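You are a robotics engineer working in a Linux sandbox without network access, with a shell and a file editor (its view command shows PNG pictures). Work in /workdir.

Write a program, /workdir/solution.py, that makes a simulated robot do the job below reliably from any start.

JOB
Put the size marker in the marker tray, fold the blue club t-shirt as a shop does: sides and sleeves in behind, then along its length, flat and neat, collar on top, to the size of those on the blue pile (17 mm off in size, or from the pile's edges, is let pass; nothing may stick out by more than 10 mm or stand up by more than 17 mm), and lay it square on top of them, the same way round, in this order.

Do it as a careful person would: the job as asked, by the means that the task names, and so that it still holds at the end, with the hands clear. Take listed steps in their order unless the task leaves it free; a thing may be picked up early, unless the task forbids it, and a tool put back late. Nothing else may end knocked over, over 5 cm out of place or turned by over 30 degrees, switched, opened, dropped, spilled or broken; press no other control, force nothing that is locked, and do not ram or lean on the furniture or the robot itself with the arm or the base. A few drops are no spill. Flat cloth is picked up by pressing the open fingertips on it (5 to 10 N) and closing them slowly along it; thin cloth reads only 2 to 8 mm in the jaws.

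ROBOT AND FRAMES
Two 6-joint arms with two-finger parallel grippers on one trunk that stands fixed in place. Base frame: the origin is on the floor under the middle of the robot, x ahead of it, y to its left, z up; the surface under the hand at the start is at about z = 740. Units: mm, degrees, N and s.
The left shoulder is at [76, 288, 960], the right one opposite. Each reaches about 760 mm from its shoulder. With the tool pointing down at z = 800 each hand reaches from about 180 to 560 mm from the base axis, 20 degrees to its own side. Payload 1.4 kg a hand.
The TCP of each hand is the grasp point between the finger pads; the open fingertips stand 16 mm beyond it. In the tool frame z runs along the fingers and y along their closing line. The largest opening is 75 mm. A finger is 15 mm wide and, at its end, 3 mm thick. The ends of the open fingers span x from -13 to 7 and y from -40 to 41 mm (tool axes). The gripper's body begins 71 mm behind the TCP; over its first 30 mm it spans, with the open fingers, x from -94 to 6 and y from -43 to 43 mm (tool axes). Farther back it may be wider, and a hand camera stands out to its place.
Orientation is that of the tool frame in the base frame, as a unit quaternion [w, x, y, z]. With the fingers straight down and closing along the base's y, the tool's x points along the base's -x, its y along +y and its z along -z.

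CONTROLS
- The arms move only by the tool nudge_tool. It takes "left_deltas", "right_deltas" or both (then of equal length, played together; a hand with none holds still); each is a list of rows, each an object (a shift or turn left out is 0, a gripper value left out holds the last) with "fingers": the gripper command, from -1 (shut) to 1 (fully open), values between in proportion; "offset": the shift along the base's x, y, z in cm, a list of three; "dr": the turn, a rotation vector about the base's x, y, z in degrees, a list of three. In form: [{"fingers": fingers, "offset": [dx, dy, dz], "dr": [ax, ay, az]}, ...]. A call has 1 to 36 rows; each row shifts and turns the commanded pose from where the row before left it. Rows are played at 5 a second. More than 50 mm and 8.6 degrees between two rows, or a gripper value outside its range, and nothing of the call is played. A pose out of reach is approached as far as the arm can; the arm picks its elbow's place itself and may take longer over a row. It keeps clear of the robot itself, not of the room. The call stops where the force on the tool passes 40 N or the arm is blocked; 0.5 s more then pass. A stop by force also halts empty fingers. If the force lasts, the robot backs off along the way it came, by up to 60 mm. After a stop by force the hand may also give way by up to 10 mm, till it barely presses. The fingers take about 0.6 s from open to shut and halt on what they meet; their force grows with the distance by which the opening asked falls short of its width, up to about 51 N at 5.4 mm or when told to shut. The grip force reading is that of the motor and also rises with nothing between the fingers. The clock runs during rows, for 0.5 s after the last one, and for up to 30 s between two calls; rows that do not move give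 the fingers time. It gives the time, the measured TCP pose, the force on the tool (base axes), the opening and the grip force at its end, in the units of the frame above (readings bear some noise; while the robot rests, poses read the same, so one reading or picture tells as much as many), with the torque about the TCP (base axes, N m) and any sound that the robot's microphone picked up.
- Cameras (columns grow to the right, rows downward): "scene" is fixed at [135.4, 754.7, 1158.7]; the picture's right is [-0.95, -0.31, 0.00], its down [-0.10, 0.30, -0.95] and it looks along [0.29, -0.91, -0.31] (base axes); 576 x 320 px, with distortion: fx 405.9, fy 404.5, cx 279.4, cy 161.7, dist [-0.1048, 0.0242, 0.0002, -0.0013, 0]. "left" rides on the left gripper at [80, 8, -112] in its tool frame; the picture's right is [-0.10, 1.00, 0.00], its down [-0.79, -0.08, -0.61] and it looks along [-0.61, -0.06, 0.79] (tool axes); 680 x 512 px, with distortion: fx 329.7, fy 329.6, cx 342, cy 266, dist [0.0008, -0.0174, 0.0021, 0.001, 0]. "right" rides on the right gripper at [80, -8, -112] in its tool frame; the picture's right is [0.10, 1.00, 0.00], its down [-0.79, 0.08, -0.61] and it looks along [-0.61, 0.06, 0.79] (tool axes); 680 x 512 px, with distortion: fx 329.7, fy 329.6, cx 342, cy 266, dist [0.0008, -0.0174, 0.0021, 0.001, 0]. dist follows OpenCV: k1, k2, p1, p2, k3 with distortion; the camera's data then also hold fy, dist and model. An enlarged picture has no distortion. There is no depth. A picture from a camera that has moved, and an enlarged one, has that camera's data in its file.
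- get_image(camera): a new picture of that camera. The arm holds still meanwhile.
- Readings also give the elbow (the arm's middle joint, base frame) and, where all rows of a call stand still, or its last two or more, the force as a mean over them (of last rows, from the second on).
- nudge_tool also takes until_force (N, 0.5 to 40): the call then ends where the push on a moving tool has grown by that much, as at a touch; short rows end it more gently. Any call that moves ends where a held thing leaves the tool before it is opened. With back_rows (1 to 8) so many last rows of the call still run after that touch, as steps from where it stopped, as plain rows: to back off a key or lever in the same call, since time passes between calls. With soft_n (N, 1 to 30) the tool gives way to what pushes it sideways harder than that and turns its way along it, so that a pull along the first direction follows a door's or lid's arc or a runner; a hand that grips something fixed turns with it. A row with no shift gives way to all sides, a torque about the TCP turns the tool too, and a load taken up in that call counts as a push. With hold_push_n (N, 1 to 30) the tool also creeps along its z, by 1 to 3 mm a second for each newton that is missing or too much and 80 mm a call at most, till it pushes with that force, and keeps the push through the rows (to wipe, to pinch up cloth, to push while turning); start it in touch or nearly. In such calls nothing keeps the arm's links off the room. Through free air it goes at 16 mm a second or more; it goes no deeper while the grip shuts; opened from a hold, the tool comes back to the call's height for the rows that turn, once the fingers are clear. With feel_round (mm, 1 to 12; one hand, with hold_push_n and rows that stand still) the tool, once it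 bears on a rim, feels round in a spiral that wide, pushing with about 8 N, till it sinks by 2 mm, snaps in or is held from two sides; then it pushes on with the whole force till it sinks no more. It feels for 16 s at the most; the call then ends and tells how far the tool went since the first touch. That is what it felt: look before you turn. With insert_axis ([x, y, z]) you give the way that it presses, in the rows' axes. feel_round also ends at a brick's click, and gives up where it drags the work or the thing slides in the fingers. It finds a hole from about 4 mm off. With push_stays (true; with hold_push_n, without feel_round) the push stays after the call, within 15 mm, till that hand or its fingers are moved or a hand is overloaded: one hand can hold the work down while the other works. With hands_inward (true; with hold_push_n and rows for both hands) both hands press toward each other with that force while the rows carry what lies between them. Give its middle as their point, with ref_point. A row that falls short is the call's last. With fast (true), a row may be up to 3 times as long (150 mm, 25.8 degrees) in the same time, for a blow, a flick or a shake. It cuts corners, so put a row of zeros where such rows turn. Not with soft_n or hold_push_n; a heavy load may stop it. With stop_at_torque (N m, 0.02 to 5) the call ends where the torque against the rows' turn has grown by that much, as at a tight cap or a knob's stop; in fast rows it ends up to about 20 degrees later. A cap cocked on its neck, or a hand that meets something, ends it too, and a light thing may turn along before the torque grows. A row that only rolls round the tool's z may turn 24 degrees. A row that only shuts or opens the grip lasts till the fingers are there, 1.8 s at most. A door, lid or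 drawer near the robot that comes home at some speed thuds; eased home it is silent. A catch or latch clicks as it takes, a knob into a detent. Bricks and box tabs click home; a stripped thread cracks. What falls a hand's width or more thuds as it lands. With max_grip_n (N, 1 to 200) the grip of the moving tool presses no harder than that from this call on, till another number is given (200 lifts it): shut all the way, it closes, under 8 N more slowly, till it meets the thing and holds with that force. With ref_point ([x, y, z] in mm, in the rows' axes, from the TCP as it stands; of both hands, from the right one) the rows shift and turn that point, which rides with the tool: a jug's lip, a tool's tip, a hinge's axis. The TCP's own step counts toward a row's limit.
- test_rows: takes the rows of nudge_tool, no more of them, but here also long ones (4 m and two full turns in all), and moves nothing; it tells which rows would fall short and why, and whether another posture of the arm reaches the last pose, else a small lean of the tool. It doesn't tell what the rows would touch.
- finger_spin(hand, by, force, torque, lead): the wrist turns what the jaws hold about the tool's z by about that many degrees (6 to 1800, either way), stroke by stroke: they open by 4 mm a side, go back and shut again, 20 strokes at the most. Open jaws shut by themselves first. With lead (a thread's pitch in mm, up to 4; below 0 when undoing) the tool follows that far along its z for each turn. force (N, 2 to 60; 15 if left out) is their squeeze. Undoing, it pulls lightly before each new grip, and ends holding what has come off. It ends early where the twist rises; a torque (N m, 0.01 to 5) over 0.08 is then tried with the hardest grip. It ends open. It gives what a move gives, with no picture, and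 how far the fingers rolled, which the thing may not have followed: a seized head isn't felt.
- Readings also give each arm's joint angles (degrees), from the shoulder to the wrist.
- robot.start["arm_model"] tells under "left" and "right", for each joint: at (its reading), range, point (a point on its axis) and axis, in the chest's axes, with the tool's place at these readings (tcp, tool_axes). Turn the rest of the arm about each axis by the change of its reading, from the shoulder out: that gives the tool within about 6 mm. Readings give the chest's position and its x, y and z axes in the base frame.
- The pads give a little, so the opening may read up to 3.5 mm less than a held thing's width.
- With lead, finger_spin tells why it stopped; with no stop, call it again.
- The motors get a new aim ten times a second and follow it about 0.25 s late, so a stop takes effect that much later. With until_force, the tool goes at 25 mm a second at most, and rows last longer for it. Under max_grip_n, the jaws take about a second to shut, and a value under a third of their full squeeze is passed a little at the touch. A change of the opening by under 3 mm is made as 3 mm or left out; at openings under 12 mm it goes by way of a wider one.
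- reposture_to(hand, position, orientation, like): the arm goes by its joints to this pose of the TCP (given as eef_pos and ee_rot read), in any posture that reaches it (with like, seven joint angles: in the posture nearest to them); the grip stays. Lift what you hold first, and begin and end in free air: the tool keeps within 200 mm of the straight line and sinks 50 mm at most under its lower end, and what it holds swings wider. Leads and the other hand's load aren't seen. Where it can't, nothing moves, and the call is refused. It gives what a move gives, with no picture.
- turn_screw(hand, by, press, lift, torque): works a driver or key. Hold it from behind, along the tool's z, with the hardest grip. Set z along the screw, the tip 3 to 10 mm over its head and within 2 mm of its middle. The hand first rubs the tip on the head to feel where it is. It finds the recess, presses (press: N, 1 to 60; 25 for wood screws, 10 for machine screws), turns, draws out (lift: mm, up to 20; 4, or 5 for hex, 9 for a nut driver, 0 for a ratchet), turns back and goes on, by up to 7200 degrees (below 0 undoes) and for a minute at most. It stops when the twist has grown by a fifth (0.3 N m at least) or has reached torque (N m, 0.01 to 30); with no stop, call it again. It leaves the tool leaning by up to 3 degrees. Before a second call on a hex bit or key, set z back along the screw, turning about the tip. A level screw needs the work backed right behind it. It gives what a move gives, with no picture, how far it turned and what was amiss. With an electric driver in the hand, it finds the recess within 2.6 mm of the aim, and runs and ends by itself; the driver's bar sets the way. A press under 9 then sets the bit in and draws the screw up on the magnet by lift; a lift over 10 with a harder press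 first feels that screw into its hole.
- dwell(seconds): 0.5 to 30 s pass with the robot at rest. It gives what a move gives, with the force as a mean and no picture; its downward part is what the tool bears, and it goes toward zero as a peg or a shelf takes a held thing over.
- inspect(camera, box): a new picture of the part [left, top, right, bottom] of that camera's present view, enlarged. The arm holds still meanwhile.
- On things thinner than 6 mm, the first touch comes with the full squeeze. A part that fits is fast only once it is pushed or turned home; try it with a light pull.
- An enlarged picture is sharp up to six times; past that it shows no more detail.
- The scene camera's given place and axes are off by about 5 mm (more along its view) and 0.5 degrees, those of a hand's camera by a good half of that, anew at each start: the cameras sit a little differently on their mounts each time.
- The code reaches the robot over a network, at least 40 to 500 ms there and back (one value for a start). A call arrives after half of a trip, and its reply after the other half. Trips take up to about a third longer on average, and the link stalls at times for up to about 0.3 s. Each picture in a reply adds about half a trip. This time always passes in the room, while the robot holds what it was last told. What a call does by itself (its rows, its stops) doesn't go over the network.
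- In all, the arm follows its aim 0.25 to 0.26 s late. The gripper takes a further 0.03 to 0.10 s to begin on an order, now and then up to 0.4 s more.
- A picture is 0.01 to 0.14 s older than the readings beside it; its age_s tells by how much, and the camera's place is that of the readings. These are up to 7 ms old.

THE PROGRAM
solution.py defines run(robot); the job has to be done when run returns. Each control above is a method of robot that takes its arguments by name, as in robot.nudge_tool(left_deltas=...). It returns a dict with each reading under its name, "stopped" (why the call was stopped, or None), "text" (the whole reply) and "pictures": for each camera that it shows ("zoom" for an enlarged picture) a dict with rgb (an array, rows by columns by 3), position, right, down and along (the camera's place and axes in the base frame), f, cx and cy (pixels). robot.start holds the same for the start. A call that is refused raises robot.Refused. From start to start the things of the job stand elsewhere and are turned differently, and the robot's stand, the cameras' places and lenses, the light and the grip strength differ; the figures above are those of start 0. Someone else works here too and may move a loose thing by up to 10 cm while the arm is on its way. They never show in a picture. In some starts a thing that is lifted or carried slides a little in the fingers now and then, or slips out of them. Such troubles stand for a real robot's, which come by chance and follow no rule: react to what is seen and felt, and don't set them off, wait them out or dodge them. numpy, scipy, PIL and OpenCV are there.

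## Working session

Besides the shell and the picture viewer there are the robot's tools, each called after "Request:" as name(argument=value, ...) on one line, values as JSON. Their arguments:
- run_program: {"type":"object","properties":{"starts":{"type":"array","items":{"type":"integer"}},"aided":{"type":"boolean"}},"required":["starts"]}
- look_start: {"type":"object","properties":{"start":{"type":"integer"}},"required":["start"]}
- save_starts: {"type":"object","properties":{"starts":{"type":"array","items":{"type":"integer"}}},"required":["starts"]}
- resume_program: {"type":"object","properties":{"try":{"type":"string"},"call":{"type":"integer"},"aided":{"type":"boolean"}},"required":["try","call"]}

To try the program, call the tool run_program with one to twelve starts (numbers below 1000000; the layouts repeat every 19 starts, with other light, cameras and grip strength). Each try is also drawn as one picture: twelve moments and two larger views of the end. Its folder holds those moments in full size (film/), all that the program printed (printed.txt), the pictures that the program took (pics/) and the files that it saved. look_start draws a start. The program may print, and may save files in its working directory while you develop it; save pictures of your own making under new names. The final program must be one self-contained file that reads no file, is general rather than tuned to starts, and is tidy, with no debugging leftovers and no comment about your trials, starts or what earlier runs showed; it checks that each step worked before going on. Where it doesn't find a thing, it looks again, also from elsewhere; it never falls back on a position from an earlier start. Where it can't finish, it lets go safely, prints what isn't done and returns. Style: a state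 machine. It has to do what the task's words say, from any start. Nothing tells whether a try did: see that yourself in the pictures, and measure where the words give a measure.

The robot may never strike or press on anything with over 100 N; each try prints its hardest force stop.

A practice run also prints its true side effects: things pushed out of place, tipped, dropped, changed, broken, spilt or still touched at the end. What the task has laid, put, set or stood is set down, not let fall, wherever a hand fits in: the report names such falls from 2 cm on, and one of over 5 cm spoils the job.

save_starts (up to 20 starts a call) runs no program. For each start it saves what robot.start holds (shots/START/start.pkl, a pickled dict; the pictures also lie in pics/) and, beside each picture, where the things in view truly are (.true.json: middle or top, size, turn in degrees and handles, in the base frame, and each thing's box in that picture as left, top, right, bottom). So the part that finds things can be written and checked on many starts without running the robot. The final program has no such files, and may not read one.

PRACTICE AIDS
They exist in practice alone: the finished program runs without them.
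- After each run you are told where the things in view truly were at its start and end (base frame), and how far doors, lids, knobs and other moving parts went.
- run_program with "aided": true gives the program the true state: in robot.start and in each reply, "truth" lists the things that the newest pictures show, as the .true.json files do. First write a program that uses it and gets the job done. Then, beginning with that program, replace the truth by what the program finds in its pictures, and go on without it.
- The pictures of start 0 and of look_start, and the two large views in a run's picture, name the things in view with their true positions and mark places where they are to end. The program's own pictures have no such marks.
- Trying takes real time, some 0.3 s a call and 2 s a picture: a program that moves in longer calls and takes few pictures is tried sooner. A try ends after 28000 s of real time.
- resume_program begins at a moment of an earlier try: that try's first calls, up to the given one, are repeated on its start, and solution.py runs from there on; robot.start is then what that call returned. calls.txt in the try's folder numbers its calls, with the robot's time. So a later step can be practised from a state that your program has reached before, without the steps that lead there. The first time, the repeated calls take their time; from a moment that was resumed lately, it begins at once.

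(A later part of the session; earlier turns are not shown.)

```bash
cd /workdir && cat m1_base.py m3_rig.py
```

```text
"""Puts the size marker in its tray, folds the club t-shirt as a shop does and lays it on the pile.

The flat shirt first serves as a measure by which both arms and their cameras are calibrated. Each side of it is
then pinched up along its fold line and laid down again, so that side and sleeve come to lie behind. The strip is
pinched across its middle and lifted till it hangs doubled, and is laid on the pile with the collar on top.
"""
from collections import Counter, namedtuple
from itertools import product

import cv2
import numpy as np
from scipy import optimize
from scipy.ndimage import map_coordinates
from scipy.spatial import cKDTree
from scipy.spatial.transform import Rotation

UP = np.array([0.0, 0.0, 1.0])
HANDS = ("left", "right")
SIDE = {"left": 1, "right": -1}
OPEN = 75.0

# Heights of the table, of flat cloth, of folded edges and of the pile.
TABLE_Z, CLOTH_Z, FOLDED_Z, PILE_Z = 740.0, 743.0, 749.0, 802.0

# Things as seen from above, in (away from the robot, to the left) from their middles.
Shape = namedtuple("Shape", "outline disc")  # disc: how far along the printed disc lies


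def mirrored(*half):
    return np.array(half + tuple((along, -across) for along, across in half[-2:0:-1]), float)


FLAT = Shape(mirrored((-226, 0), (-226, 166.5), (38, 166.6), (22.6, 203.7), (113.4, 260.9), (124.5, 252.9),
                      (157.2, 197.3), (181, 153.1), (203.4, 96.9), (214.9, 68.2), (227.3, 54.2), (216.1, 36.1),
                      (210.9, 0)), 83.8)
FOLDED = Shape(mirrored((-112, 0), (-110, 62), (-101, 82), (-80, 86), (0, 89.5), (60, 91), (84, 89.5), (92, 80),
                        (100, 58), (108, 48), (99, 28), (95, 0)), -28.0)
LABEL = mirrored((-18, 0), (-18, 29), (18, 29), (18, 0))
TRAY = mirrored((-46, 0), (-46, 60), (46, 60), (46, 0))
DISC_RADIUS, MARKER_HEIGHT, MARKER_WIDTH, TRAY_FLOOR_Z = 42.3, 20.0, 38.0, 744.0


class Trouble(Exception):
    """A step that could not be done."""


# ---------------------------------------------------------------- geometry

Pose = namedtuple("Pose", "tip axes")  # the point between the fingertips, and the tool's axes as columns
TIP = np.array([-2.0, 0.0, 16.0])      # that point in the tool frame


def cross(a, b):
    return np.array([a[1] * b[2] - a[2] * b[1], a[2] * b[0] - a[0] * b[2], a[0] * b[1] - a[1] * b[0]])


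def turn(degrees):
    return cv2.Rodrigues(np.radians(np.asarray(degrees, float)))[0]


def turn_between(first, second):
    return np.degrees(Rotation.from_matrix(second @ first.T).as_rotvec())


def toward(degrees):
    return np.array([np.cos(np.radians(degrees)), np.sin(np.radians(degrees)), 0.0])


def bearing(vector):
    return np.degrees(np.arctan2(vector[1], vector[0]))


def wrapped(degrees):
    return (degrees + 180) % 360 - 180


def tool_axes(facing, lean=0.0, heading=0.0):
    """Fingers down and closing across `facing`, then leant so that they point out toward `heading`."""
    return turn(lean * toward(heading - 90)) @ turn(facing * UP) @ np.diag([-1.0, 1.0, -1.0])


def lifted(pose, height):
    return Pose(pose.tip + height * UP, pose.axes)


def blend(first, second, share):
    return Pose(first.tip + share * (second.tip - first.tip),
                turn(share * turn_between(first.axes, second.axes)) @ first.axes)


class Frame(namedtuple("Frame", "x y yaw")):
    """A place and a heading on the table."""

    def at(self, along, across, z=CLOTH_Z):
        return np.array([self.x, self.y, z]) + along * toward(self.yaw) + across * toward(self.yaw + 90)

    def moved(self, along, across=0.0, yaw=0.0):
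        return Frame(*self.at(along, across)[:2], self.yaw + yaw)

    def local(self, points):
        return (np.asarray(points)[..., :2] - [self.x, self.y]) @ turn(self.yaw * UP)[:2, :2]

    def world(self, points):
        return np.asarray(points) @ turn(self.yaw * UP)[:2, :2].T + [self.x, self.y]


# ---------------------------------------------------------------- the arms

class Arm:
    """Kinematics of one arm, with a model of how its true pose differs from its readings."""

    UPPER, FORE, WRIST, HAND, OFFSET, ELBOW_BEND = 264.0, 252.24, 74.0, 166.3, 44.0, 13.76
    LIMITS = np.array([(-110, 110), (-88, 118), (5, 146), (-88, 88), (2, 178), (-118, 118)])
    SAG, PLAY = np.array([0.04, -0.02, 0.37, 0.65]), np.array([0.0, 0.0, 0.12, 0.15])
    PIVOT = np.array([400.0, 0.0, 800.0])
    # Errors: six joint zeros, shift and turn of the mount, shift and turn of the hand camera.
    USUAL = np.array([0, 0, 0, 0, 0, 0, 4, 0, 4, 0, -1.1, 0, 0, 0, 0, 0, 0, 0.0])
    SPREAD = np.array([0.4, 0.7, 1, 4, 2.5, 3, 12, 5, 5, 0.35, 0.5, 0.35, 2.8, 2, 4, 0.3, 0.3, 0.2])
    # Balls that cover the gripper and its camera: x, y, z in the tool frame, radius.
    BALLS = np.array([(80, 0, -112, 23), (40, 0, -125, 12), (-8, 28, -82, 20), (-8, -28, -82, 20),
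                      (-80, 28, -86, 18), (-80, -28, -86, 18), (-44, 28, -86, 18), (-44, -28, -86, 18),
                      (-80, 0, -86, 18), (-45, 0, -50, 22), (-18, 0, -25, 18), (-3, 0, 6, 10)], float)

    def __init__(self, base):
        self.base = np.array(base, float)
        self.errors = self.USUAL.copy()

    def chain(self, joints):
        """Shoulder, elbow, both wrist points, the arm plane's normal, the wrist's yaw axis and the tool's pose."""
        swing, shoulder, elbow, pitch, yaw, roll = np.radians(joints)
        out = np.array([np.cos(swing), np.sin(swing), 0.0])
        normal = cross(UP, out)
        upper, fore, link = (np.sin(a) * out + np.cos(a) * UP for a in (
            shoulder, shoulder + np.pi - elbow - np.radians(self.ELBOW_BEND), shoulder + np.pi - elbow + pitch))
        points = self.base + np.cumsum([20 * out, self.UPPER * upper, self.FORE * fore, self.WRIST * link], axis=0)
        pivot = cross(normal, link)
        z = np.sin(yaw) * link - np.cos(yaw) * normal
        x = np.cos(roll) * pivot + np.sin(roll) * cross(z, pivot)
        axes = np.array([x, cross(z, x), z]).T
        return points, normal, pivot, Pose(points[3] + self.HAND * z + self.OFFSET * x + axes @ TIP, axes)

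    def joints(self, pose):
        """Joint angles for a pose as read, and the degrees to spare at the tightest joint."""
        x, _, z = pose.axes.T
        wrist = pose.tip - pose.axes @ TIP - self.HAND * z - self.OFFSET * x - self.base
        swing = np.arctan2(wrist[1], wrist[0])
        out = np.array([np.cos(swing), np.sin(swing), 0.0])
        normal = cross(UP, out)
        dip = np.arctan2(-z[2], z @ out)
        link = np.cos(dip) * out - np.sin(dip) * UP
        radius, height = (wrist - self.WRIST * link) @ out - 20, wrist[2] - self.WRIST * link[2]
        wanted = np.hypot(radius, height)
        span = np.clip(wanted, 30, self.UPPER + self.FORE - 0.01)
        elbow = np.degrees(np.arccos((self.UPPER ** 2 + self.FORE ** 2 - span ** 2) / (2 * self.UPPER * self.FORE)))
        shoulder = np.degrees(np.arctan2(radius, height)
                              - np.arccos((self.UPPER ** 2 + span ** 2 - self.FORE ** 2) / (2 * self.UPPER * span)))
        elbow -= self.ELBOW_BEND
        pivot = cross(normal, link)
        joints = np.array([np.degrees(swing), shoulder, elbow, np.degrees(dip) - shoulder + elbow - 90,
                           90 + np.degrees(np.arcsin(np.clip(z @ normal, -1, 1))),
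                           np.degrees(np.arctan2(cross(pivot, x) @ z, pivot @ x))])
        return joints, self.spare(joints) - abs(wanted - span)

    def spare(self, joints):
        return np.minimum(joints - self.LIMITS[:, 0], self.LIMITS[:, 1] - joints).min()

    def droop(self, joints):
        """Degrees by which the joints give under the arm's own weight."""
        points, normal, pivot, pose = self.chain(joints)
        centres = np.vstack([(points[:3] + points[1:]) / 2, points[3] + 50 * pose.axes[:, 2]])
        weights = np.array([1.4, 1.0, 0.47, 1.2]) * 9.81e-3
        torques = np.array([cross(weights[i:] @ (centres[i:] - points[i]), -UP) @ axis
                            for i, axis in enumerate((normal, -normal, normal, -pivot))])
        return np.r_[0, self.SAG * torques + self.PLAY * np.tanh(torques / 0.1), 0]

    def placed(self, bent_joints, errors):
        pose, mount = self.chain(bent_joints + errors[:6])[3], turn(errors[9:12])
        return Pose(mount @ (pose.tip - self.PIVOT) + self.PIVOT + errors[6:9], mount @ pose.axes)

    def true_pose(self, reading):
        joints = self.joints(reading)[0]
        return self.placed(joints + self.droop(joints), self.errors)

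    def solve(self, pose):
        """Joint readings at which the tool truly has this pose, and the degrees to spare."""
        back = turn(-self.errors[9:12])
        joints, spare = self.joints(Pose(back @ (pose.tip - self.PIVOT - self.errors[6:9]) + self.PIVOT,
                                         back @ pose.axes))
        joints = joints - self.errors[:6] - self.droop(joints)
        return joints, min(spare, self.spare(joints))

    def reading_for(self, pose):
        return self.chain(self.solve(pose)[0])[3]

    def wound_up(self, pose):
        """The pose with each wrist joint a little farther on."""
        joints = self.solve(pose)[0] + [0, 0, 0, 6, 6, 6]
        return self.placed(joints + self.droop(joints), self.errors)

    def balls(self, pose):
        """Balls (x, y, z, radius) that cover the whole arm."""
        joints = self.joints(pose)[0]
        (shoulder, elbow, knuckle, wrist), _, pivot, _ = self.chain(joints)
        slope = np.radians(joints[1] - joints[2] + 90)
        crank = elbow + 60 * (np.sin(slope) * toward(joints[0]) + np.cos(slope) * UP)
        links = [(shoulder, elbow, 42, 7), (elbow, crank, 50, 2), (crank, knuckle, 38, 7), (knuckle, wrist, 48, 2),
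                 (wrist + 45 * pivot, wrist + 70 * pivot, 42, 2), (wrist, wrist + 70 * pose.axes[:, 2], 34, 3)]
        hand = np.c_[pose.tip + (self.BALLS[:, :3] - TIP) @ pose.axes.T, self.BALLS[:, 3]]
        return np.vstack([np.c_[np.linspace(a, b, n), np.full(n, radius)] for a, b, radius, n in links] + [hand])

    def reaching(self, tip, facing, least=0.0, heading=None, spare=6.0):
        """The most upright pose with the fingertips at `tip` that the arm can take."""
        heading = bearing(tip - self.base) if heading is None else heading
        poses = (Pose(np.array(tip, float), tool_axes(facing, lean, heading)) for lean in np.arange(least, 91, 2.0))
        best = (-np.inf, None)
        for pose in poses:
            margin = self.solve(pose)[1]
            if margin >= spare:
                return pose
            best = max(best, (margin, pose), key=lambda item: item[0])
        return best[1]



# ---------------------------------------------------------------- the robot

STILL = {"offset": [0, 0, 0]}
CAMERA = np.array([80.0, 0.0, -112.0]) - TIP  # a hand's camera from its fingertips, in tool axes
STAND = np.array([170.0, 440.0, 850.0])       # front, side and top of the shelf that carries the arms


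def fingers(opening):
    return {"fingers": float(np.clip(2 * opening / OPEN - 1, -1, 1))}


def raised(poses, height):
    return {hand: lifted(pose, height) for hand, pose in poses.items()}


def gap_between(first, second):
    distances = np.linalg.norm(first[:, None, :3] - second[None, :, :3], axis=2)
    return (distances - first[:, None, 3] - second[None, :, 3]).min()


def gap_to_corner(outside, radii):
    return (np.linalg.norm(np.maximum(outside, 0), axis=1) + np.minimum(outside.max(axis=1), 0) - radii).min()


class Rig:
    """Moves the hands to true poses and takes pictures with true camera poses. A stop maps hands to poses."""

    def __init__(self, robot):
        self.robot, self.state = robot, robot.start
        self.arms = {hand: Arm((60, 300 * SIDE[hand], 960)) for hand in HANDS}
        self.table = Table(STAND[0], np.inf, -STAND[1], STAND[1])
        self.trail = []  # the stops through which what the hands hold has come

    # Readings

    def reading(self, hand):
        w, x, y, z = self.state[hand + "_ee_rot"]
        axes = Rotation.from_quat([x, y, z, w]).as_matrix()
        return Pose(np.array(self.state[hand + "_eef_pos"], float) + axes @ TIP, axes)

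    def pose(self, hand):
        return self.arms[hand].true_pose(self.reading(hand))

    def poses(self, hands=HANDS):
        return {hand: self.pose(hand) for hand in hands}

    def opening(self, hand):
        return self.state[hand + "_gripper_width"]

    # Keeping clear

    def faults(self, stop, spare=6.0):
        """By how much a stop crowds the joints' limits, the stand, the wall, the rack and the other arm."""
        balls = {hand: self.arms[hand].balls(pose) for hand, pose in stop.items()}
        faults = [(13 - gap_between(*balls.values())) / 3] if len(stop) == 2 else []
        for hand, pose in stop.items():
            x, y, z, radius = balls[hand].T
            faults += [spare - self.arms[hand].solve(pose)[1],
                       (20 - gap_to_corner((np.c_[x, np.abs(y), z] - STAND)[7:], radius[7:])) / 3,
                       (self.table.right + 11 - (y - radius).min()) / 3,
                       (10 - gap_to_corner(np.c_[self.table.near + 145 - x, self.table.left - y], radius)) / 3]
        return np.maximum(faults, 0)

    def eased(self, stop, give=(12, 12, 12), yaw=0.0, fixed=None, after=None):
        """The stop with the hands turned as little as it takes, and as little from the stop that it comes after.

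        `give` is their freedom to turn about the axes of a frame with that yaw.
        """
        scale = turn(yaw * UP) * give

        def turned(change):
            return {hand: Pose(pose.tip, turn(scale @ part) @ pose.axes)
                    for (hand, pose), part in zip(stop.items(), change.reshape(-1, 3))}

        def residuals(change):
            return np.r_[change, (change - start) * (after is not None), 2 * self.faults({**(fixed or {}), **turned(change)})]

        start = np.concatenate([np.linalg.solve(scale, turn_between(stop[hand].axes, (after or stop)[hand].axes))
                                for hand in stop])
        if not residuals(start).any():
            return stop
        return turned(optimize.least_squares(residuals, start, max_nfev=30, xtol=1e-3, ftol=1e-3).x)

    # Moving

    def play(self, rows, **options):
        """Plays rows for one or both hands; tells whether they all ran."""
        for first in range(0, len(next(iter(rows.values()))), 36):
            self.state = self.robot.nudge_tool(
                **{hand + "_deltas": rows[hand][first:first + 36] for hand in rows}, **options)
            if self.state["stopped"]:
                return False
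        return True

    def rows_through(self, stops, step):
        rows = {hand: [] for hand in stops[0]}
        at, read = self.poses(rows), {hand: self.reading(hand) for hand in rows}
        for stop in stops:
            count = int(max(max(np.linalg.norm(stop[hand].tip - at[hand].tip) / step,
                                np.linalg.norm(turn_between(at[hand].axes, stop[hand].axes)) / 7) for hand in rows)) + 1
            for hand in rows:
                for share in np.arange(1, count + 1) / count:
                    then = self.arms[hand].reading_for(blend(at[hand], stop[hand], share))
                    shift = (then.tip - then.axes @ TIP) - (read[hand].tip - read[hand].axes @ TIP)
                    twist = turn_between(read[hand].axes, then.axes)
                    cut = min(1.0, 49 / (np.linalg.norm(shift) + 1e-9), 8.5 / (np.linalg.norm(twist) + 1e-9))
                    rows[hand].append({"offset": list(cut * shift / 10), "dr": list(cut * twist)})
                    read[hand] = blend(read[hand], then, cut)
            at = stop
        return rows

    def move(self, stops, step=35.0, opening=None):
        rows = self.rows_through(stops, step)
        if opening is not None:
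            for hand in rows:
                rows[hand][0].update(fingers(opening))
        if not self.play(rows):
            raise Trouble("a move was stopped: " + self.state["stopped"])

    def way_to(self, stop):
        """Stops through free air to a stop: up first, then across, with the hands turned clear on the way."""
        at, idle = self.poses(stop), self.poses([hand for hand in HANDS if hand not in stop])
        longest = max(np.linalg.norm(stop[hand].tip - at[hand].tip) for hand in stop)
        if longest < 60:
            return [stop]
        first, last = ({hand: lifted(pose, max(0, 880 - pose.tip[2])) for hand, pose in end.items()} for end in (at, stop))
        between = [{hand: blend(first[hand], last[hand], share) for hand in stop}
                   for share in np.linspace(0, 1, int(longest / 110) + 2)]
        return [self.eased(each, fixed=idle) for each in between] + [stop]

    def travel(self, stop, opening=OPEN):
        self.move(self.way_to(stop), opening=opening)

    def park(self, *hands):
        self.travel(self.eased({hand: self.arms[hand].reaching(
            np.array([185, min(300 * SIDE[hand], self.table.left - 100), 930]), 0) for hand in hands}))

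    def lower(self, stop, short=3.0):
        """Comes down on a stop from above; the last, slow part makes up for how the arms trailed."""
        self.move([self.eased(raised(stop, 24))])
        self.move([raised(stop, short)], step=12)

    def set_fingers(self, hands, opening, **options):
        self.play({hand: [fingers(opening)] * 2 for hand in hands}, **options)

    def press(self, rows, push):
        """Builds up a push on the table and keeps it through the rows."""
        return self.play({hand: [STILL] * 7 + rows[hand] for hand in rows}, hold_push_n=push, insert_axis=[0, 0, -1])

    def drag(self, stops, push, step):
        """Draws along what the open fingers press on."""
        rows = self.rows_through(stops, step)
        if not self.press({hand: rows[hand] + [STILL] for hand in rows}, push):
            raise Trouble("sliding was stopped: " + self.state["stopped"])
        self.move([raised(self.poses(rows), 40)], step=20)

    def pinch(self, hands, opening, push):
        if not self.press({hand: [fingers(w) for w in np.linspace(opening, 0, 5)[1:]] for hand in hands}, push):
            self.set_fingers(hands, 0)

    def carry(self, stops, step, least):
        """Moves what the hands hold through the stops; it is lost when a grip reads less than `least`."""
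        hands = list(stops[0])
        self.trail = self.trail or [self.poses(hands)]
        for _ in range(3):
            done = self.play(self.rows_through(stops, step))
            passed = len(stops) if done else 1 + int(np.argmin(
                [sum(np.linalg.norm(stop[hand].tip - self.pose(hand).tip) for hand in hands) for stop in stops]))
            self.trail += stops[:passed]
            if min(self.opening(hand) for hand in hands) < least:
                raise Trouble("what the fingers held has slipped out")
            if done:
                return
            if "left the tool" not in self.state["stopped"]:
                break
            stops = stops[passed:] or stops[-1:]
        raise Trouble("carrying was stopped: " + self.state["stopped"])

    def release(self, hands, opening):
        self.trail = []
        self.set_fingers(hands, opening, max_grip_n=200)

    def let_go(self):
        """Takes what the hands hold back the way it came, opens them and lifts them clear."""
        if self.trail:
            self.play(self.rows_through(self.trail[::-1], 18))
        self.release(HANDS, 60)
        self.play(self.rows_through([{hand: lifted(pose, max(0, 880 - pose.tip[2]))
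                                      for hand, pose in self.poses().items()}], 20))

    # Looking

    def look(self, hand):
        picture = self.robot.get_image(camera=hand)["pictures"][hand]
        reading, arm = self.reading(hand), self.arms[hand]
        view = View(picture, [reading.tip + (hull - TIP) @ reading.axes.T for hull in gripper_hulls(self.opening(hand))])
        joints = arm.joints(reading)[0]
        view.hand, view.joints = hand, joints + arm.droop(joints)
        view.mount = reading.axes.T @ (view.centre - reading.tip), reading.axes.T @ view.axes
        view.centre, view.axes = self.camera(view, arm.errors)
        return view

    def look_from(self, stop, opening=OPEN):
        """Pictures from a stop, which the wrists always reach from the same side because of their play."""
        self.move(self.way_to({hand: self.arms[hand].wound_up(pose) for hand, pose in stop.items()}) + [stop],
                  opening=opening)
        self.state = self.robot.dwell(seconds=1.0)
        return [self.look(hand) for hand in stop]

    def viewpoint(self, hand, target, height, off=14.0, facing=None):
        """A pose from which the hand's camera looks down on a target that lies `off` degrees ahead of the fingers."""
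        def pose_for(spin, lean, drop):
            way = (bearing(target - self.arms[hand].base) if facing is None else facing) + spin
            axes = tool_axes(way, lean, way)
            up = height - drop + (axes @ CAMERA)[2] - target[2]
            return Pose(target + up * (UP - np.tan(np.radians(off + lean)) * toward(way)) - axes @ CAMERA, axes)

        best = (np.inf, None)
        for choice in sorted(product((0, 25, -25, 50, -50), range(-24, 41, 8), (0, 40)),
                             key=lambda c: abs(c[0]) / 12 + abs(c[1]) / 8 + c[2] / 20):
            pose = pose_for(*choice)
            best = min(best, (self.faults({hand: pose}, spare=12).sum(), pose), key=lambda item: item[0])
            if best[0] == 0:
                break
        return best[1]

    def camera(self, view, errors):
        pose = self.arms[view.hand].placed(view.joints, errors)
        return pose.tip + pose.axes @ (view.mount[0] + errors[12:15]), pose.axes @ turn(errors[15:18]) @ view.mount[1]

    def calibrate(self, sightings, frame):
        """Fits both arms' errors and the flat shirt's place to (view, fix) pairs; gives the place and the misfits."""
        usual, spread = np.tile(Arm.USUAL, 2), np.tile(Arm.SPREAD, 2)

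        def residuals(x):
            place, errors = Frame(*x[:3]), dict(zip(HANDS, x[3:].reshape(2, -1)))
            back, groups = turn(-place.yaw * UP), []
            for view, fix in sightings:
                centre, axes = self.camera(view, errors[view.hand])
                twist = np.degrees(cv2.Rodrigues(fix.axes @ (back @ axes).T)[0].ravel())
                groups.append(fix.weights @ np.r_[fix.centre - np.r_[place.local(centre), centre[2]], 5 * twist])
            return np.array(groups), (x[3:] - usual) / spread

        x, misfits = least_squares(residuals, np.r_[frame, self.arms["left"].errors, self.arms["right"].errors])
        for hand, errors in zip(HANDS, x[3:].reshape(2, -1)):
            self.arms[hand].errors = errors
        return Frame(*x[:3]), misfits
```

```bash
cd /workdir && cat m2_vision.py; cat dev2.py; cat v1.py
```

```text
# ---------------------------------------------------------------- pictures

WOOD = -0.23  # the blueness of the table, to which each picture's colour cast is brought


class View:
    """A picture with the true pose of its camera."""

    def __init__(self, picture, hidden=()):
        self.centre = np.array(picture["position"], float)
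        self.axes = Rotation.from_matrix(np.c_[picture["right"], picture["down"], picture["along"]]).as_matrix()
        self.lens = np.array([[picture["f"], 0, picture["cx"]], [0, picture.get("fy", picture["f"]), picture["cy"]],
                              [0, 0, 1]], float)
        self.distortion = np.array(picture.get("dist", np.zeros(5)), float)
        self.rgb = np.asarray(picture["rgb"])
        self.red, _, blue = cv2.split(cv2.GaussianBlur(self.rgb.astype(np.float32), (0, 0), 0.8))
        self.blueness = (blue - self.red) / (blue + self.red + 12)
        wood = self.blueness[(np.abs(self.blueness - WOOD) < 0.11) & (self.red > 0.6 * np.percentile(self.red, 98))]
        if len(wood) > 3000:
            self.blueness += WOOD - np.median(wood)
        self.clear = np.ones(self.red.shape, np.uint8)
        for points in hidden:
            cv2.fillConvexPoly(self.clear, cv2.convexHull(self.project(points, np.inf).astype(np.int32)), 0)
        self.clear = cv2.erode(self.clear, np.ones((17, 17), np.uint8))

    def project(self, points, widest=2.2):
        x, y, z = np.moveaxis((np.asarray(points, float) - self.centre) @ self.axes, -1, 0)
        x, y = x / np.maximum(z, 1), y / np.maximum(z, 1)
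        square = np.minimum(x * x + y * y, 2.2)
        outside = (z <= 1) | (x * x + y * y > widest)
        k1, k2, p1, p2, k3 = self.distortion
        radial = 1 + square * (k1 + square * (k2 + square * k3))
        x, y = (x * radial + 2 * p1 * x * y + p2 * (square + 2 * x * x),
                y * radial + 2 * p2 * x * y + p1 * (square + 2 * y * y))
        pixels = np.stack([x, y], -1) * np.diag(self.lens)[:2] + self.lens[:2, 2]
        pixels[outside] = -1e4
        return pixels

    def rays(self, pixels):
        flat = cv2.undistortPoints(np.asarray(pixels, float).reshape(-1, 1, 2), self.lens, self.distortion)[:, 0]
        return np.c_[flat, np.ones(len(flat))]

    def on_plane(self, pixels, z):
        return hit_plane(self.centre, self.rays(pixels) @ self.axes.T, z)

    def sample(self, kind, points):
        """What `kind` makes of the picture, at a grid of points in the room; 0 where they aren't seen."""
        pixels = self.project(points).astype(np.float32)
        return cv2.remap(np.float32(kind(self)) * self.clear, pixels[..., 0], pixels[..., 1], cv2.INTER_LINEAR)

    # Kinds of surface: 1 where the picture shows one, -1 where it shows what lies round it, else 0.

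    def cloth(self):
        return 1.0 * (self.blueness > 0.16) - (self.blueness < WOOD + 0.07)

    def table(self):
        return 1.0 * (self.blueness < WOOD + 0.05) - ((self.blueness > WOOD + 0.07) & (self.blueness < 0.16))

    def tray(self):
        return 1.0 * (np.abs(self.blueness - 0.08) < 0.11) - (self.blueness < WOOD + 0.07)

    def label(self):
        white = (np.abs(self.blueness + 0.05) < 0.09) & (self.red > 0.75 * cv2.dilate(self.red, np.ones((15, 15))))
        white &= self.red > 0.3 * np.percentile(self.red, 98)
        return 2.0 * cv2.morphologyEx(np.uint8(white), cv2.MORPH_CLOSE, np.ones((7, 7))) - 1

    def cloth_edges(self):
        """Pixels where blue cloth borders on wood or yellow print, the directions out of the cloth, and which are print."""
        mask = cv2.morphologyEx((self.blueness > 0.1).astype(np.uint8), cv2.MORPH_OPEN, np.ones((3, 3)))
        contours = [c[:, 0].astype(float) for c in cv2.findContours(mask, cv2.RETR_LIST, cv2.CHAIN_APPROX_NONE)[0]
                    if len(c) >= 60]
        if not contours:
            return np.zeros((0, 2)), np.zeros((0, 2)), np.zeros(0, bool)
        pixels = np.vstack([c[::2] for c in contours])
        normals = np.vstack([(np.roll(c, -3, 0) - np.roll(c, 3, 0))[::2, ::-1] * [-1, 1] for c in contours])
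        normals /= np.linalg.norm(normals, axis=1)[:, None] + 1e-9
        across = (pixels[:, None] + np.arange(-5, 5.1, 0.5)[:, None] * normals[:, None])[..., ::-1].transpose(2, 0, 1)
        blueness, red = (map_coordinates(image, across, order=1, mode="nearest") for image in (self.blueness, self.red))
        good = ((blueness[:, 0] > 0.18) & (blueness[:, -1] < -0.14) & (red[:, -1] > 1.4 * red[:, 0])
                & (map_coordinates(self.clear, across, order=0).min(axis=1) > 0))
        outside = np.clip((red - red[:, :1]) / (red[:, -1:] - red[:, :1] + 1e-6), 0, 1).sum(axis=1)
        pixels = pixels + (5.25 - 0.5 * outside)[:, None] * normals
        return pixels[good], normals[good], blueness[good, -1] < WOOD - 0.13

    def edges(self, z, print_z):
        """The cloth's edges as points on the table's plan, with their outward normals."""
        pixels, normals, printed = self.cloth_edges()
        if not len(pixels):
            return pixels, normals
        heights = np.where(printed, print_z, z)
        points = self.on_plane(pixels, heights)[:, :2]
        normals = (self.on_plane(pixels + normals[:, ::-1] * [1, -1], heights)[:, :2] - points)[:, ::-1] * [1, -1]
        return points, normals / (np.linalg.norm(normals, axis=1)[:, None] + 1e-9)


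def hit_plane(centre, directions, z):
    return centre + directions * ((z - centre[2]) / np.minimum(directions[:, 2], -1e-3))[:, None]


def plan(views, kind, frame, along, across, z):
    """What the views show of a kind of surface on a level grid: rows run along the frame, columns across it."""
    flat = frame.world(np.stack(np.meshgrid(along, across, indexing="ij"), -1))
    grid = np.dstack([flat, np.full(flat.shape[:2], z)])
    return np.clip(sum(view.sample(kind, grid) for view in views), -1, 1)


def gripper_hulls(opening):
    """Convex parts of the gripper that its own camera sees, in the tool frame."""
    half = opening / 2
    finger = np.array([(4, half, 16), (4, half + 3, 16), (-8, half, 16), (10, half + 24, -66), (10, half, -66),
                       (8, half + 16, -45), (-40, half, -10), (-90, half, -66), (-20, half + 24, -75)])
    body = np.array([(x, y, z) for x in (14, -60) for y in (-46, 46) for z in (-66, -90)], float)
    return [finger, finger * [1, -1, 1], body]


# ---------------------------------------------------------------- finding things

def match(views, kind, outline, rim, z, around, reach, cell, yaws):
    """The place within reach at which an outline best covers a kind of surface and its rim doesn't, with a score."""
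    half = int((np.linalg.norm(outline, axis=1).max() + rim) / cell) + 1
    steps = cell * np.arange(-half - int(reach / cell), half + int(reach / cell) + 1)
    seen = plan(views, kind, Frame(*around[:2], 0), steps, steps, z)
    best = (-np.inf, None)
    for yaw in yaws:
        shape = np.zeros((2 * half + 1,) * 2, np.uint8)
        corners = Frame(0, 0, yaw).world(outline)[:, ::-1] / cell + half
        cv2.fillPoly(shape, [np.round(16 * corners).astype(int)], 1, shift=4)
        ring = cv2.dilate(shape, cv2.getStructuringElement(cv2.MORPH_ELLIPSE, (2 * int(rim / cell) + 1,) * 2)) - shape
        score = cv2.matchTemplate(seen, np.float32(shape / shape.sum() - ring / ring.sum()) / 2, cv2.TM_CCORR)
        row, column = np.unravel_index(score.argmax(), score.shape)
        if score[row, column] > best[0]:
            best = (score[row, column], Frame(around[0] + steps[half + row], around[1] + steps[half + column], yaw))
    return best[1], best[0]


def match_shirt(views):
    return match(views, View.cloth, FLAT.outline, 40, CLOTH_Z, (450, 0), 440, 8, range(-180, 180, 5))


Table = namedtuple("Table", "near far right left")


def find_table(views, middle):
    """The table's edges round a point on it."""
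    def extent(steps, profile):
        total, centre = np.cumsum(profile), len(steps) // 2
        return steps[total[:centre].argmin()], steps[centre + total[centre:].argmax()]

    steps, band = np.arange(-900, 900, 2.0), np.arange(-120, 120, 6.0)
    frame = Frame(*middle[:2], 0)
    return Table(*extent(frame.x + steps, plan(views, View.table, frame, steps, band, TABLE_Z).mean(axis=1) - 0.02),
                 *extent(frame.y + steps, plan(views, View.table, frame, band + 120, steps, TABLE_Z).mean(axis=0) - 0.02))


Marker = namedtuple("Marker", "x y yaw base_z")


def found(place, score, least):
    return place if score > least else None


def find_tray(view, around):
    place, _ = match([view], View.tray, TRAY, 15, 750, around, 250, 4, range(-90, 90, 6))
    return found(*match([view], View.tray, TRAY, 12, 750, place, 8, 1, place.yaw + np.arange(-6, 7, 1.5)), 0.7)


def find_marker(view, around, base_z):
    z = base_z + MARKER_HEIGHT
    place, _ = match([view], View.label, LABEL, 8, z, around, 220, 2, range(-90, 90, 8))
    return found(*match([view], View.label, LABEL, 5, z, place, 5, 0.7, place.yaw + np.arange(-8, 9, 2.0)), 0.5)


def find_pile(view, around):
    place, score = match([view], View.cloth, FOLDED.outline, 20, PILE_Z - 6, around, 200, 4, range(-45, 46, 3))
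    points, normals = view.edges(PILE_Z - 6, PILE_Z)
    on_top = place.local(points)[:, 0] > -85  # nearer than that, the shirts below show too
    if score < 0.52 or on_top.sum() < 100:
        return None
    pile, misses = fit_edges((points[on_top], normals[on_top]), FOLDED, Shirt(place, []))
    return found(pile.frame, (misses < 4).sum() / ((misses < 25).sum() + 20), 0.6)


Shirt = namedtuple("Shirt", "frame folds")  # each fold: the bearing of its outward normal, its distance from the middle


def visible_edges(shape, folds=()):
    """Points on the edges that a shirt shows from above, their outward normals, and the fold they lie on or -1."""
    corners = [(corner, -1) for corner in shape.outline]
    for index, (angle, distance) in enumerate(folds):
        kept = []
        for (start, owner), (end, _) in zip(corners, corners[1:] + corners[:1]):
            before, after = start @ toward(angle)[:2] - distance, end @ toward(angle)[:2] - distance
            if before <= 0:
                kept.append((start, owner))
            if (before <= 0) != (after <= 0):
                kept.append((start + before / (before - after) * (end - start), index if before <= 0 else owner))
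        corners = kept
    ring = np.array([toward(angle)[:2] for angle in range(0, 360, 2)])
    points, normals, owners = [[shape.disc, 0] + DISC_RADIUS * ring], [-ring], [np.full(len(ring), -1)]
    for (start, owner), (end, _) in zip(corners, corners[1:] + corners[:1]):
        length = np.linalg.norm(end - start) + 1e-9
        shares = np.arange(0.75, length, 1.5) / length
        points.append(start + shares[:, None] * (end - start))
        normals.append(np.tile((end - start)[::-1] * [-1, 1] / length, (len(shares), 1)))
        owners.append(np.full(len(shares), owner))
    return np.vstack(points), np.vstack(normals), np.concatenate(owners)


def fit_edges(edges, shape, shirt, doubt=(100, 100, 30), fold_doubt=(10, 40)):
    """Moves a shirt and its folds onto the edges seen; also gives each edge point's distance from the result."""
    points, normals = edges
    frame, folds = shirt.frame, np.array(shirt.folds, float).reshape(-1, 2)
    prior = 12 / np.r_[doubt, np.tile(fold_doubt, len(folds))]
    moved = np.zeros(len(prior))
    for reach in (30, 20, 14, 10, 7, 5, 4, 3, 3):
        model, outward, owners = visible_edges(shape, folds)
        local = frame.local(points)
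        tree = cKDTree(np.c_[model, 20 * outward])
        distance, nearest = tree.query(np.c_[local, 20 * normals @ turn(frame.yaw * UP)[:2, :2]])
        normal, offset = outward[nearest], local - model[nearest]
        weight = (distance < 4 * reach + 10) / (1 + (offset ** 2).sum(1) / reach ** 2)
        slopes = np.c_[normal, np.radians(local[:, 0] * normal[:, 1] - local[:, 1] * normal[:, 0])]
        for index in range(len(folds)):
            slopes = np.c_[slopes, (owners[nearest] == index)[:, None] * np.c_[slopes[:, 2], np.ones(len(local))]]
        step = np.linalg.lstsq(np.vstack([slopes * weight[:, None], np.diag(prior)]),
                               np.r_[(offset * normal).sum(1) * weight, -prior * moved], rcond=None)[0]
        moved += step
        frame, folds = frame.moved(*step[:3]), folds + step[3:].reshape(-1, 2)
    return Shirt(frame, folds), np.linalg.norm(offset, axis=1)


def shirt_edges(view, shirt):
    """The edges in a view, at the heights that they and the print have after so many folds."""
    return view.edges(*[(CLOTH_Z, CLOTH_Z), (746, 750), (FOLDED_Z, 758)][len(shirt.folds)])


def between_folds(shirt, along):
    """The middle of a shirt with both sides folded in, so far along it, and half its width there."""
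    left, right = ((distance - along * np.cos(np.radians(angle))) / np.sin(np.radians(angle))
                   for angle, distance in shirt.folds)
    return shirt.frame.moved(along, (left + right) / 2, shirt.folds[:, 0].mean()), (left - right) / 2


# ---------------------------------------------------------------- the flat shirt as a measure

EDGE_POINTS, EDGE_NORMALS, _ = visible_edges(FLAT)
EDGE_TREE = cKDTree(EDGE_POINTS)

Fix = namedtuple("Fix", "centre axes weights share")


def fix_camera(view, shirt):
    """The camera's pose in the shirt's frame, from the outline, with weights that tell how well each part is known."""
    pixels, normals, _ = view.cloth_edges()
    if len(pixels) < 150:
        return None
    rays = [view.rays(pixels + step) for step in ((0, 0), (1, 0), (0, 1), normals)]
    start_centre, start_axes = np.r_[shirt.local(view.centre), view.centre[2]], turn(-shirt.yaw * UP) @ view.axes

    def cast(change, directions):
        return hit_plane(start_centre + change[:3], directions @ (turn(change[3:] / 5) @ start_axes).T, CLOTH_Z)[:, :2]

    change = np.zeros(6)
    for reach in (40, 30, 20, 14, 10, 7, 5, 4, 3, 2, 1.5, 1, 1):
        points, beside, below, outward = (cast(change, directions) for directions in rays)
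        distance, nearest = EDGE_TREE.query(points)
        normal = EDGE_NORMALS[nearest]
        per_pixel = np.hypot(((beside - points) * normal).sum(1), ((below - points) * normal).sum(1)) + 1e-6
        miss = ((points - EDGE_POINTS[nearest]) * normal).sum(1) / per_pixel
        far = np.maximum(np.abs(miss), (distance - 2) / per_pixel / 2)
        weight = (distance < 120) * (np.abs(((outward - points) * normal).sum(1)) > 0.7 * per_pixel)
        weight = weight / (1 + (far / reach) ** 2) ** 2
        slopes = np.stack([((cast(change + step, rays[0]) - points) * normal).sum(1) / per_pixel / 0.1
                           for step in 0.1 * np.eye(6)], 1)
        information = slopes.T @ (slopes * weight[:, None])
        damping = np.eye(6) * 3 * (reach / 22) ** 2
        change -= np.linalg.solve(information + damping, slopes.T @ (weight * miss) + damping @ change)
    if (far < 1.5).sum() < 150:
        return None
    doubt = 6 * np.linalg.inv(information + 1e-6 * np.eye(6)) + 0.25 * np.eye(6)
    return Fix(start_centre + change[:3], turn(change[3:] / 5) @ start_axes,
               np.linalg.cholesky(np.linalg.inv(doubt)).T, (far < 1.5).mean())


def least_squares(residuals, start, rounds=6, step=0.01):
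    """Gauss-Newton on residuals(x), which gives robustly weighted groups and a plain prior."""
    x = np.array(start, float)
    for done in range(rounds):
        groups, prior = residuals(x)
        size = np.sqrt((groups ** 2).mean(axis=1))
        weight = 1 / np.sqrt(1 + (size / (2 * max(np.median(size), 1))) ** 4)[:, None] if done else 1.0
        now = np.r_[(groups * weight).ravel(), prior]
        slopes = np.stack([(np.r_[(g * weight).ravel(), p] - now) / step
                           for g, p in (residuals(x + d) for d in step * np.eye(len(x)))], 1)
        x -= np.linalg.lstsq(slopes, now, rcond=None)[0]
    return x, np.sqrt((residuals(x)[0] ** 2).mean(axis=1))


def sight(view, shirt):
    """The camera fixed on the flat shirt's outline, or None."""
    fix = fix_camera(view, shirt)
    if fix is None or fix.share < 0.7:
        other = fix_camera(view, match_shirt([view])[0])
        if other is not None and (fix is None or other.share > fix.share):
            fix = other
    return fix if fix is not None and fix.share > 0.55 else None




# ---------------------------------------------------------------- dev only
import time, pickle, os, sys, json, traceback
np.set_printoptions(precision=1, suppress=True, linewidth=200)
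_log = open('log.txt', 'a')
def log(*a): _log.write(' '.join(str(x) for x in a)+'\n'); _log.flush()
print = lambda *a: log('PRINT', *a)
def I(x): return np.round(np.array(x, float)).astype(int).tolist()
def shirt_truth(sh):
    c = np.array(sh['own_corners'])[:, :2]; v = (c[0]-c[1])+(c[3]-c[2]); return Frame(*c.mean(0), bearing(v)-90).moved(226-173.5)
def stack():
    f, out = sys._getframe(2), []
    while f:
        if f.f_code.co_name not in ('play', 'move', 'run', 'f', 'g', '<lambda>', '<listcomp>', '<dictcomp>', '<module>') and isinstance(f.f_locals.get('self'), (Job, Rig)): out.append(f.f_code.co_name)
        f = f.f_back
    return '/'.join(out[::-1][:1]+out[::-1][1:][-2:])
class Spy:
    def __init__(s, r): s.r = r; s.start = r.start; s.Refused = r.Refused; s.n = 0; s.seen = {}; s.piles = []; s.note(r.start); s.first = dict(s.seen)
    def note(s, r):
        for o in r.get('truth') or []: s.seen[o['name']] = o
        P = [o for o in r.get('truth') or [] if o['name'] == 'folded club t-shirt']
        if len(P) >= 3: s.piles = sorted(P, key=lambda o: -o['centre'][2])
    def __getattr__(s, k):
        def f(**kw):
            t = time.time(); r = getattr(s.r, k)(**kw); s.n += 1; s.note(r)
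            if k == 'nudge_tool':
                rig = s.job.rig; msg = f"{s.n} [{stack()}] t={r['time_s']} rt={time.time()-t:.0f} {'STOP '+r['stopped'][:70] if r['stopped'] else ''}"; old = rig.state; rig.state = r
                for h in HANDS:
                    if h+'_deltas' in kw: msg += f" | {h[0]} {I(rig.pose(h).tip)} F{I(r[h+'_ft_force'])} w{r[h+'_gripper_width']}"
                rig.state = old; log(msg)
                for l in r['text'].split('\n'):
                    if not (l.startswith(('left_', 'right_', 'chest', 'time_s', 'stopped in')) or 'allow a turn' in l or 'so far' in l): log('     !', l[:170])
            return r
        return f
def variant():
    for k in range(100):
        try: os.close(os.open('/workdir/tmp/claim_%d' % k, os.O_CREAT | os.O_EXCL)); return k
        except FileExistsError: pass
def after(cls, name):
    def deco(hook):
        f = getattr(cls, name)
        def g(self, *a, **k):
            r = f(self, *a, **k)
            try: hook(self, r, *a, **k)
            except Exception: log('HOOK', name, traceback.format_exc()[-400:])
            return r
        g.__name__ = name; setattr(cls, name, g)
    return deco
def fresh(J): J.robot.get_image(camera='scene'); return J.robot.seen.get('blue club t-shirt')
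def frame_of(J, o): return Frame(*J.mine(o['centre']), o['yaw']+90+J.dyaw)
def picture(views, F, R, z, s=.6, R2=None):
    P = F.world(np.stack(np.meshgrid(np.arange(R, -R, -s), np.arange(R2 or R, -(R2 or R), -s), indexing='ij'), -1)); G = np.dstack([P, np.full(P.shape[:2], z)]); out = np.zeros(G.shape, np.float32); W = np.zeros(G.shape[:2], np.float32)+1e-9
    for v in views:
        px = v.project(G).astype(np.float32); d = v.centre-G; w = (d[..., 2]/np.linalg.norm(d, axis=2))**12*cv2.remap(cv2.erode(v.clear, np.ones((3, 3)), borderValue=0).astype(np.float32), px[..., 0], px[..., 1], cv2.INTER_LINEAR)
        out += cv2.remap(v.rgb, px[..., 0], px[..., 1], cv2.INTER_LINEAR)*w[..., None]; W += w
    return np.ascontiguousarray((255*(out/W[..., None]/255)**.7).astype(np.uint8)[..., ::-1])
def zoom(J, p, name, half=60):
    if not hasattr(J, 'sv'): J.sv = View(J.robot.start['pictures']['scene'])
    u = J.sv.project(np.array([p]))[0]; x, y = np.clip(u[0], half, 576-half), np.clip(u[1], half*.56, 320-half*.56)
    im = J.robot.inspect(camera='scene', box=[int(x-half), int(y-half*.55), int(x+half), int(y+half*.55)])['pictures']['zoom']['rgb']
    cv2.imwrite(name+'.png', (255*(np.asarray(im)/255.)**.7).astype(np.uint8)[..., ::-1])
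def tips(J, F, tag):
    o = fresh(J)
    if o: log('TIPS', tag, 'own', I(F.local(J.mine(np.array(o['own_corners']))).ravel()), 'neck', I(F.local(J.mine(o['neck']))), 'top', o['top_z'], 'mid', o['centre'][2], 'corners', I(F.local(J.mine(np.array(o['corners']))).ravel()))
def piles(J, tag):
    if J.robot.piles: log('PILES', tag, *[I(np.r_[J.pile.local(J.mine(o['centre'])), o['yaw']+90+J.dyaw-J.pile.yaw]) for o in J.robot.piles], 'from home', I(np.array(J.robot.piles[0]['centre'][:2])-J.robot.first['folded club t-shirt']['centre'][:2]))
@after(Job, 'survey')
def _(J, r):
    S = J.shirt.frame; o = J.robot.first.get('blue club t-shirt'); log('SURVEY', np.array(S), np.array(J.rig.table), 'misfit', J.rig.misfits, *[J.rig.arms[h].errors for h in HANDS])
    if o: T = shirt_truth(o); J.mine = lambda p: S.world(T.local(np.array(p, float))); J.dyaw = S.yaw-T.yaw; log('  off', np.array(S)-T)
@after(Rig, 'calibrate')
def _(rig, r, *a): rig.misfits = r[1]
@after(Rig, 'look_from')
def _(rig, r, *a): rig.last = r
@after(Job, 'seek')
def _(J, r, name, *a):
    o = J.robot.piles[0] if name == 'pile' and J.robot.piles else J.robot.seen.get({'tray': 'marker tray'}.get(name, name))
    log('SEEK', name, np.array(r[0]), o and np.array(r[0][:3])-frame_of(J, o), 'wall', round(r[0][1]-J.rig.table.right))
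    if name == 'pile' and J.pile: piles(J, 'seen')
@after(Job, 'measure_shirt')
def _(J, r, guess):
    J.nm = getattr(J, 'nm', 0)+1; log('FOUND', J.nm, np.array(J.shirt.frame), J.shirt.folds.ravel(), 'off', np.array(J.shirt.frame)-guess.frame); n = len(J.shirt.folds); F = J.shirt.frame
    cv2.imwrite(f'v{4 if abs(F.yaw) < 45 and n == 2 else n+1}.png', picture(J.rig.last, F.moved(0, 0, -90), 300 if n < 2 else 170, 746, 1, 300))
    o = J.robot.seen.get('blue club t-shirt')
    if o: log('TIPS', f'm{n}', 'own', I(F.local(J.mine(np.array(o['own_corners']))).ravel()), 'neck', I(F.local(J.mine(o['neck']))), 'top', o['top_z'])
@after(Job, 'corrected')
def _(J, r, stop, views): log('  hover', *[r[h].tip[:2]-stop[h].tip[:2] for h in r])
@after(Rig, 'lower')
def _(rig, r, stop, *a): log('  lowered', *[rig.pose(h).tip-stop[h].tip for h in stop])
@after(Job, 'pinch_up')
def _(J, r, stop, *a): log('PINCH', *[(I(J.shirt.frame.local(stop[h].tip)), I(J.shirt.frame.local(p)), J.rig.opening(h)) for h, p in zip(HANDS, r)])
@after(Rig, 'carry')
def _(rig, r, stops, *a):
    J = rig.robot.job
    if 'left' in stops[0] and rig.pose('left').tip[2] > 1000 and hasattr(J, 'mine'):
        l, r = rig.pose('left').tip, rig.pose('right').tip; tips(J, Frame(*(l+r)[:2]/2, bearing(l-r)-90), 'hang')
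@after(Job, 'lay_on_pile')
def _(J, r):
    if hasattr(J, 'mine'): tips(J, J.pile, 'laid')
def end_views(J):
    F = J.pile
    zoom(J, F.at(0, 0, 800), 's6', 50)
    if hasattr(J, 'mine'): fresh(J); F = frame_of(J, J.robot.piles[0]); tips(J, F, 'end'); piles(J, 'end')
    im = picture(J.rig.last, F, 170, 820); c = int(170/.6); a, b = int(114.5/.6), int(94.5/.6); cv2.rectangle(im, (c-b, c-a), (c+b, c+a), (0, 255, 255), 1); cv2.imwrite('v6.png', im)
    v = J.rig.last[0]; pickle.dump(dict(view={k: x for k, x in v.__dict__.items() if k not in ('red', 'blueness')}, pile=tuple(F)), open('end.pkl', 'wb'))
@after(Job, 'inspect')
def _(J, r): end_views(J)
VARIANTS = [{}]
def run(robot):
    spy = Spy(robot); V = VARIANTS[variant() % len(VARIANTS)]; globals().update(V); log('KIND', ' '.join(f'{k[:6]}={v}' for k, v in V.items())); spy.job = J = Job(spy)
    try: J.run()
    except Exception: log('CRASH', traceback.format_exc())
VARIANTS = [dict(PINCH_ACROSS=t, ROLL=r) for t in (56., 66.) for r in (12., 24.)]
```

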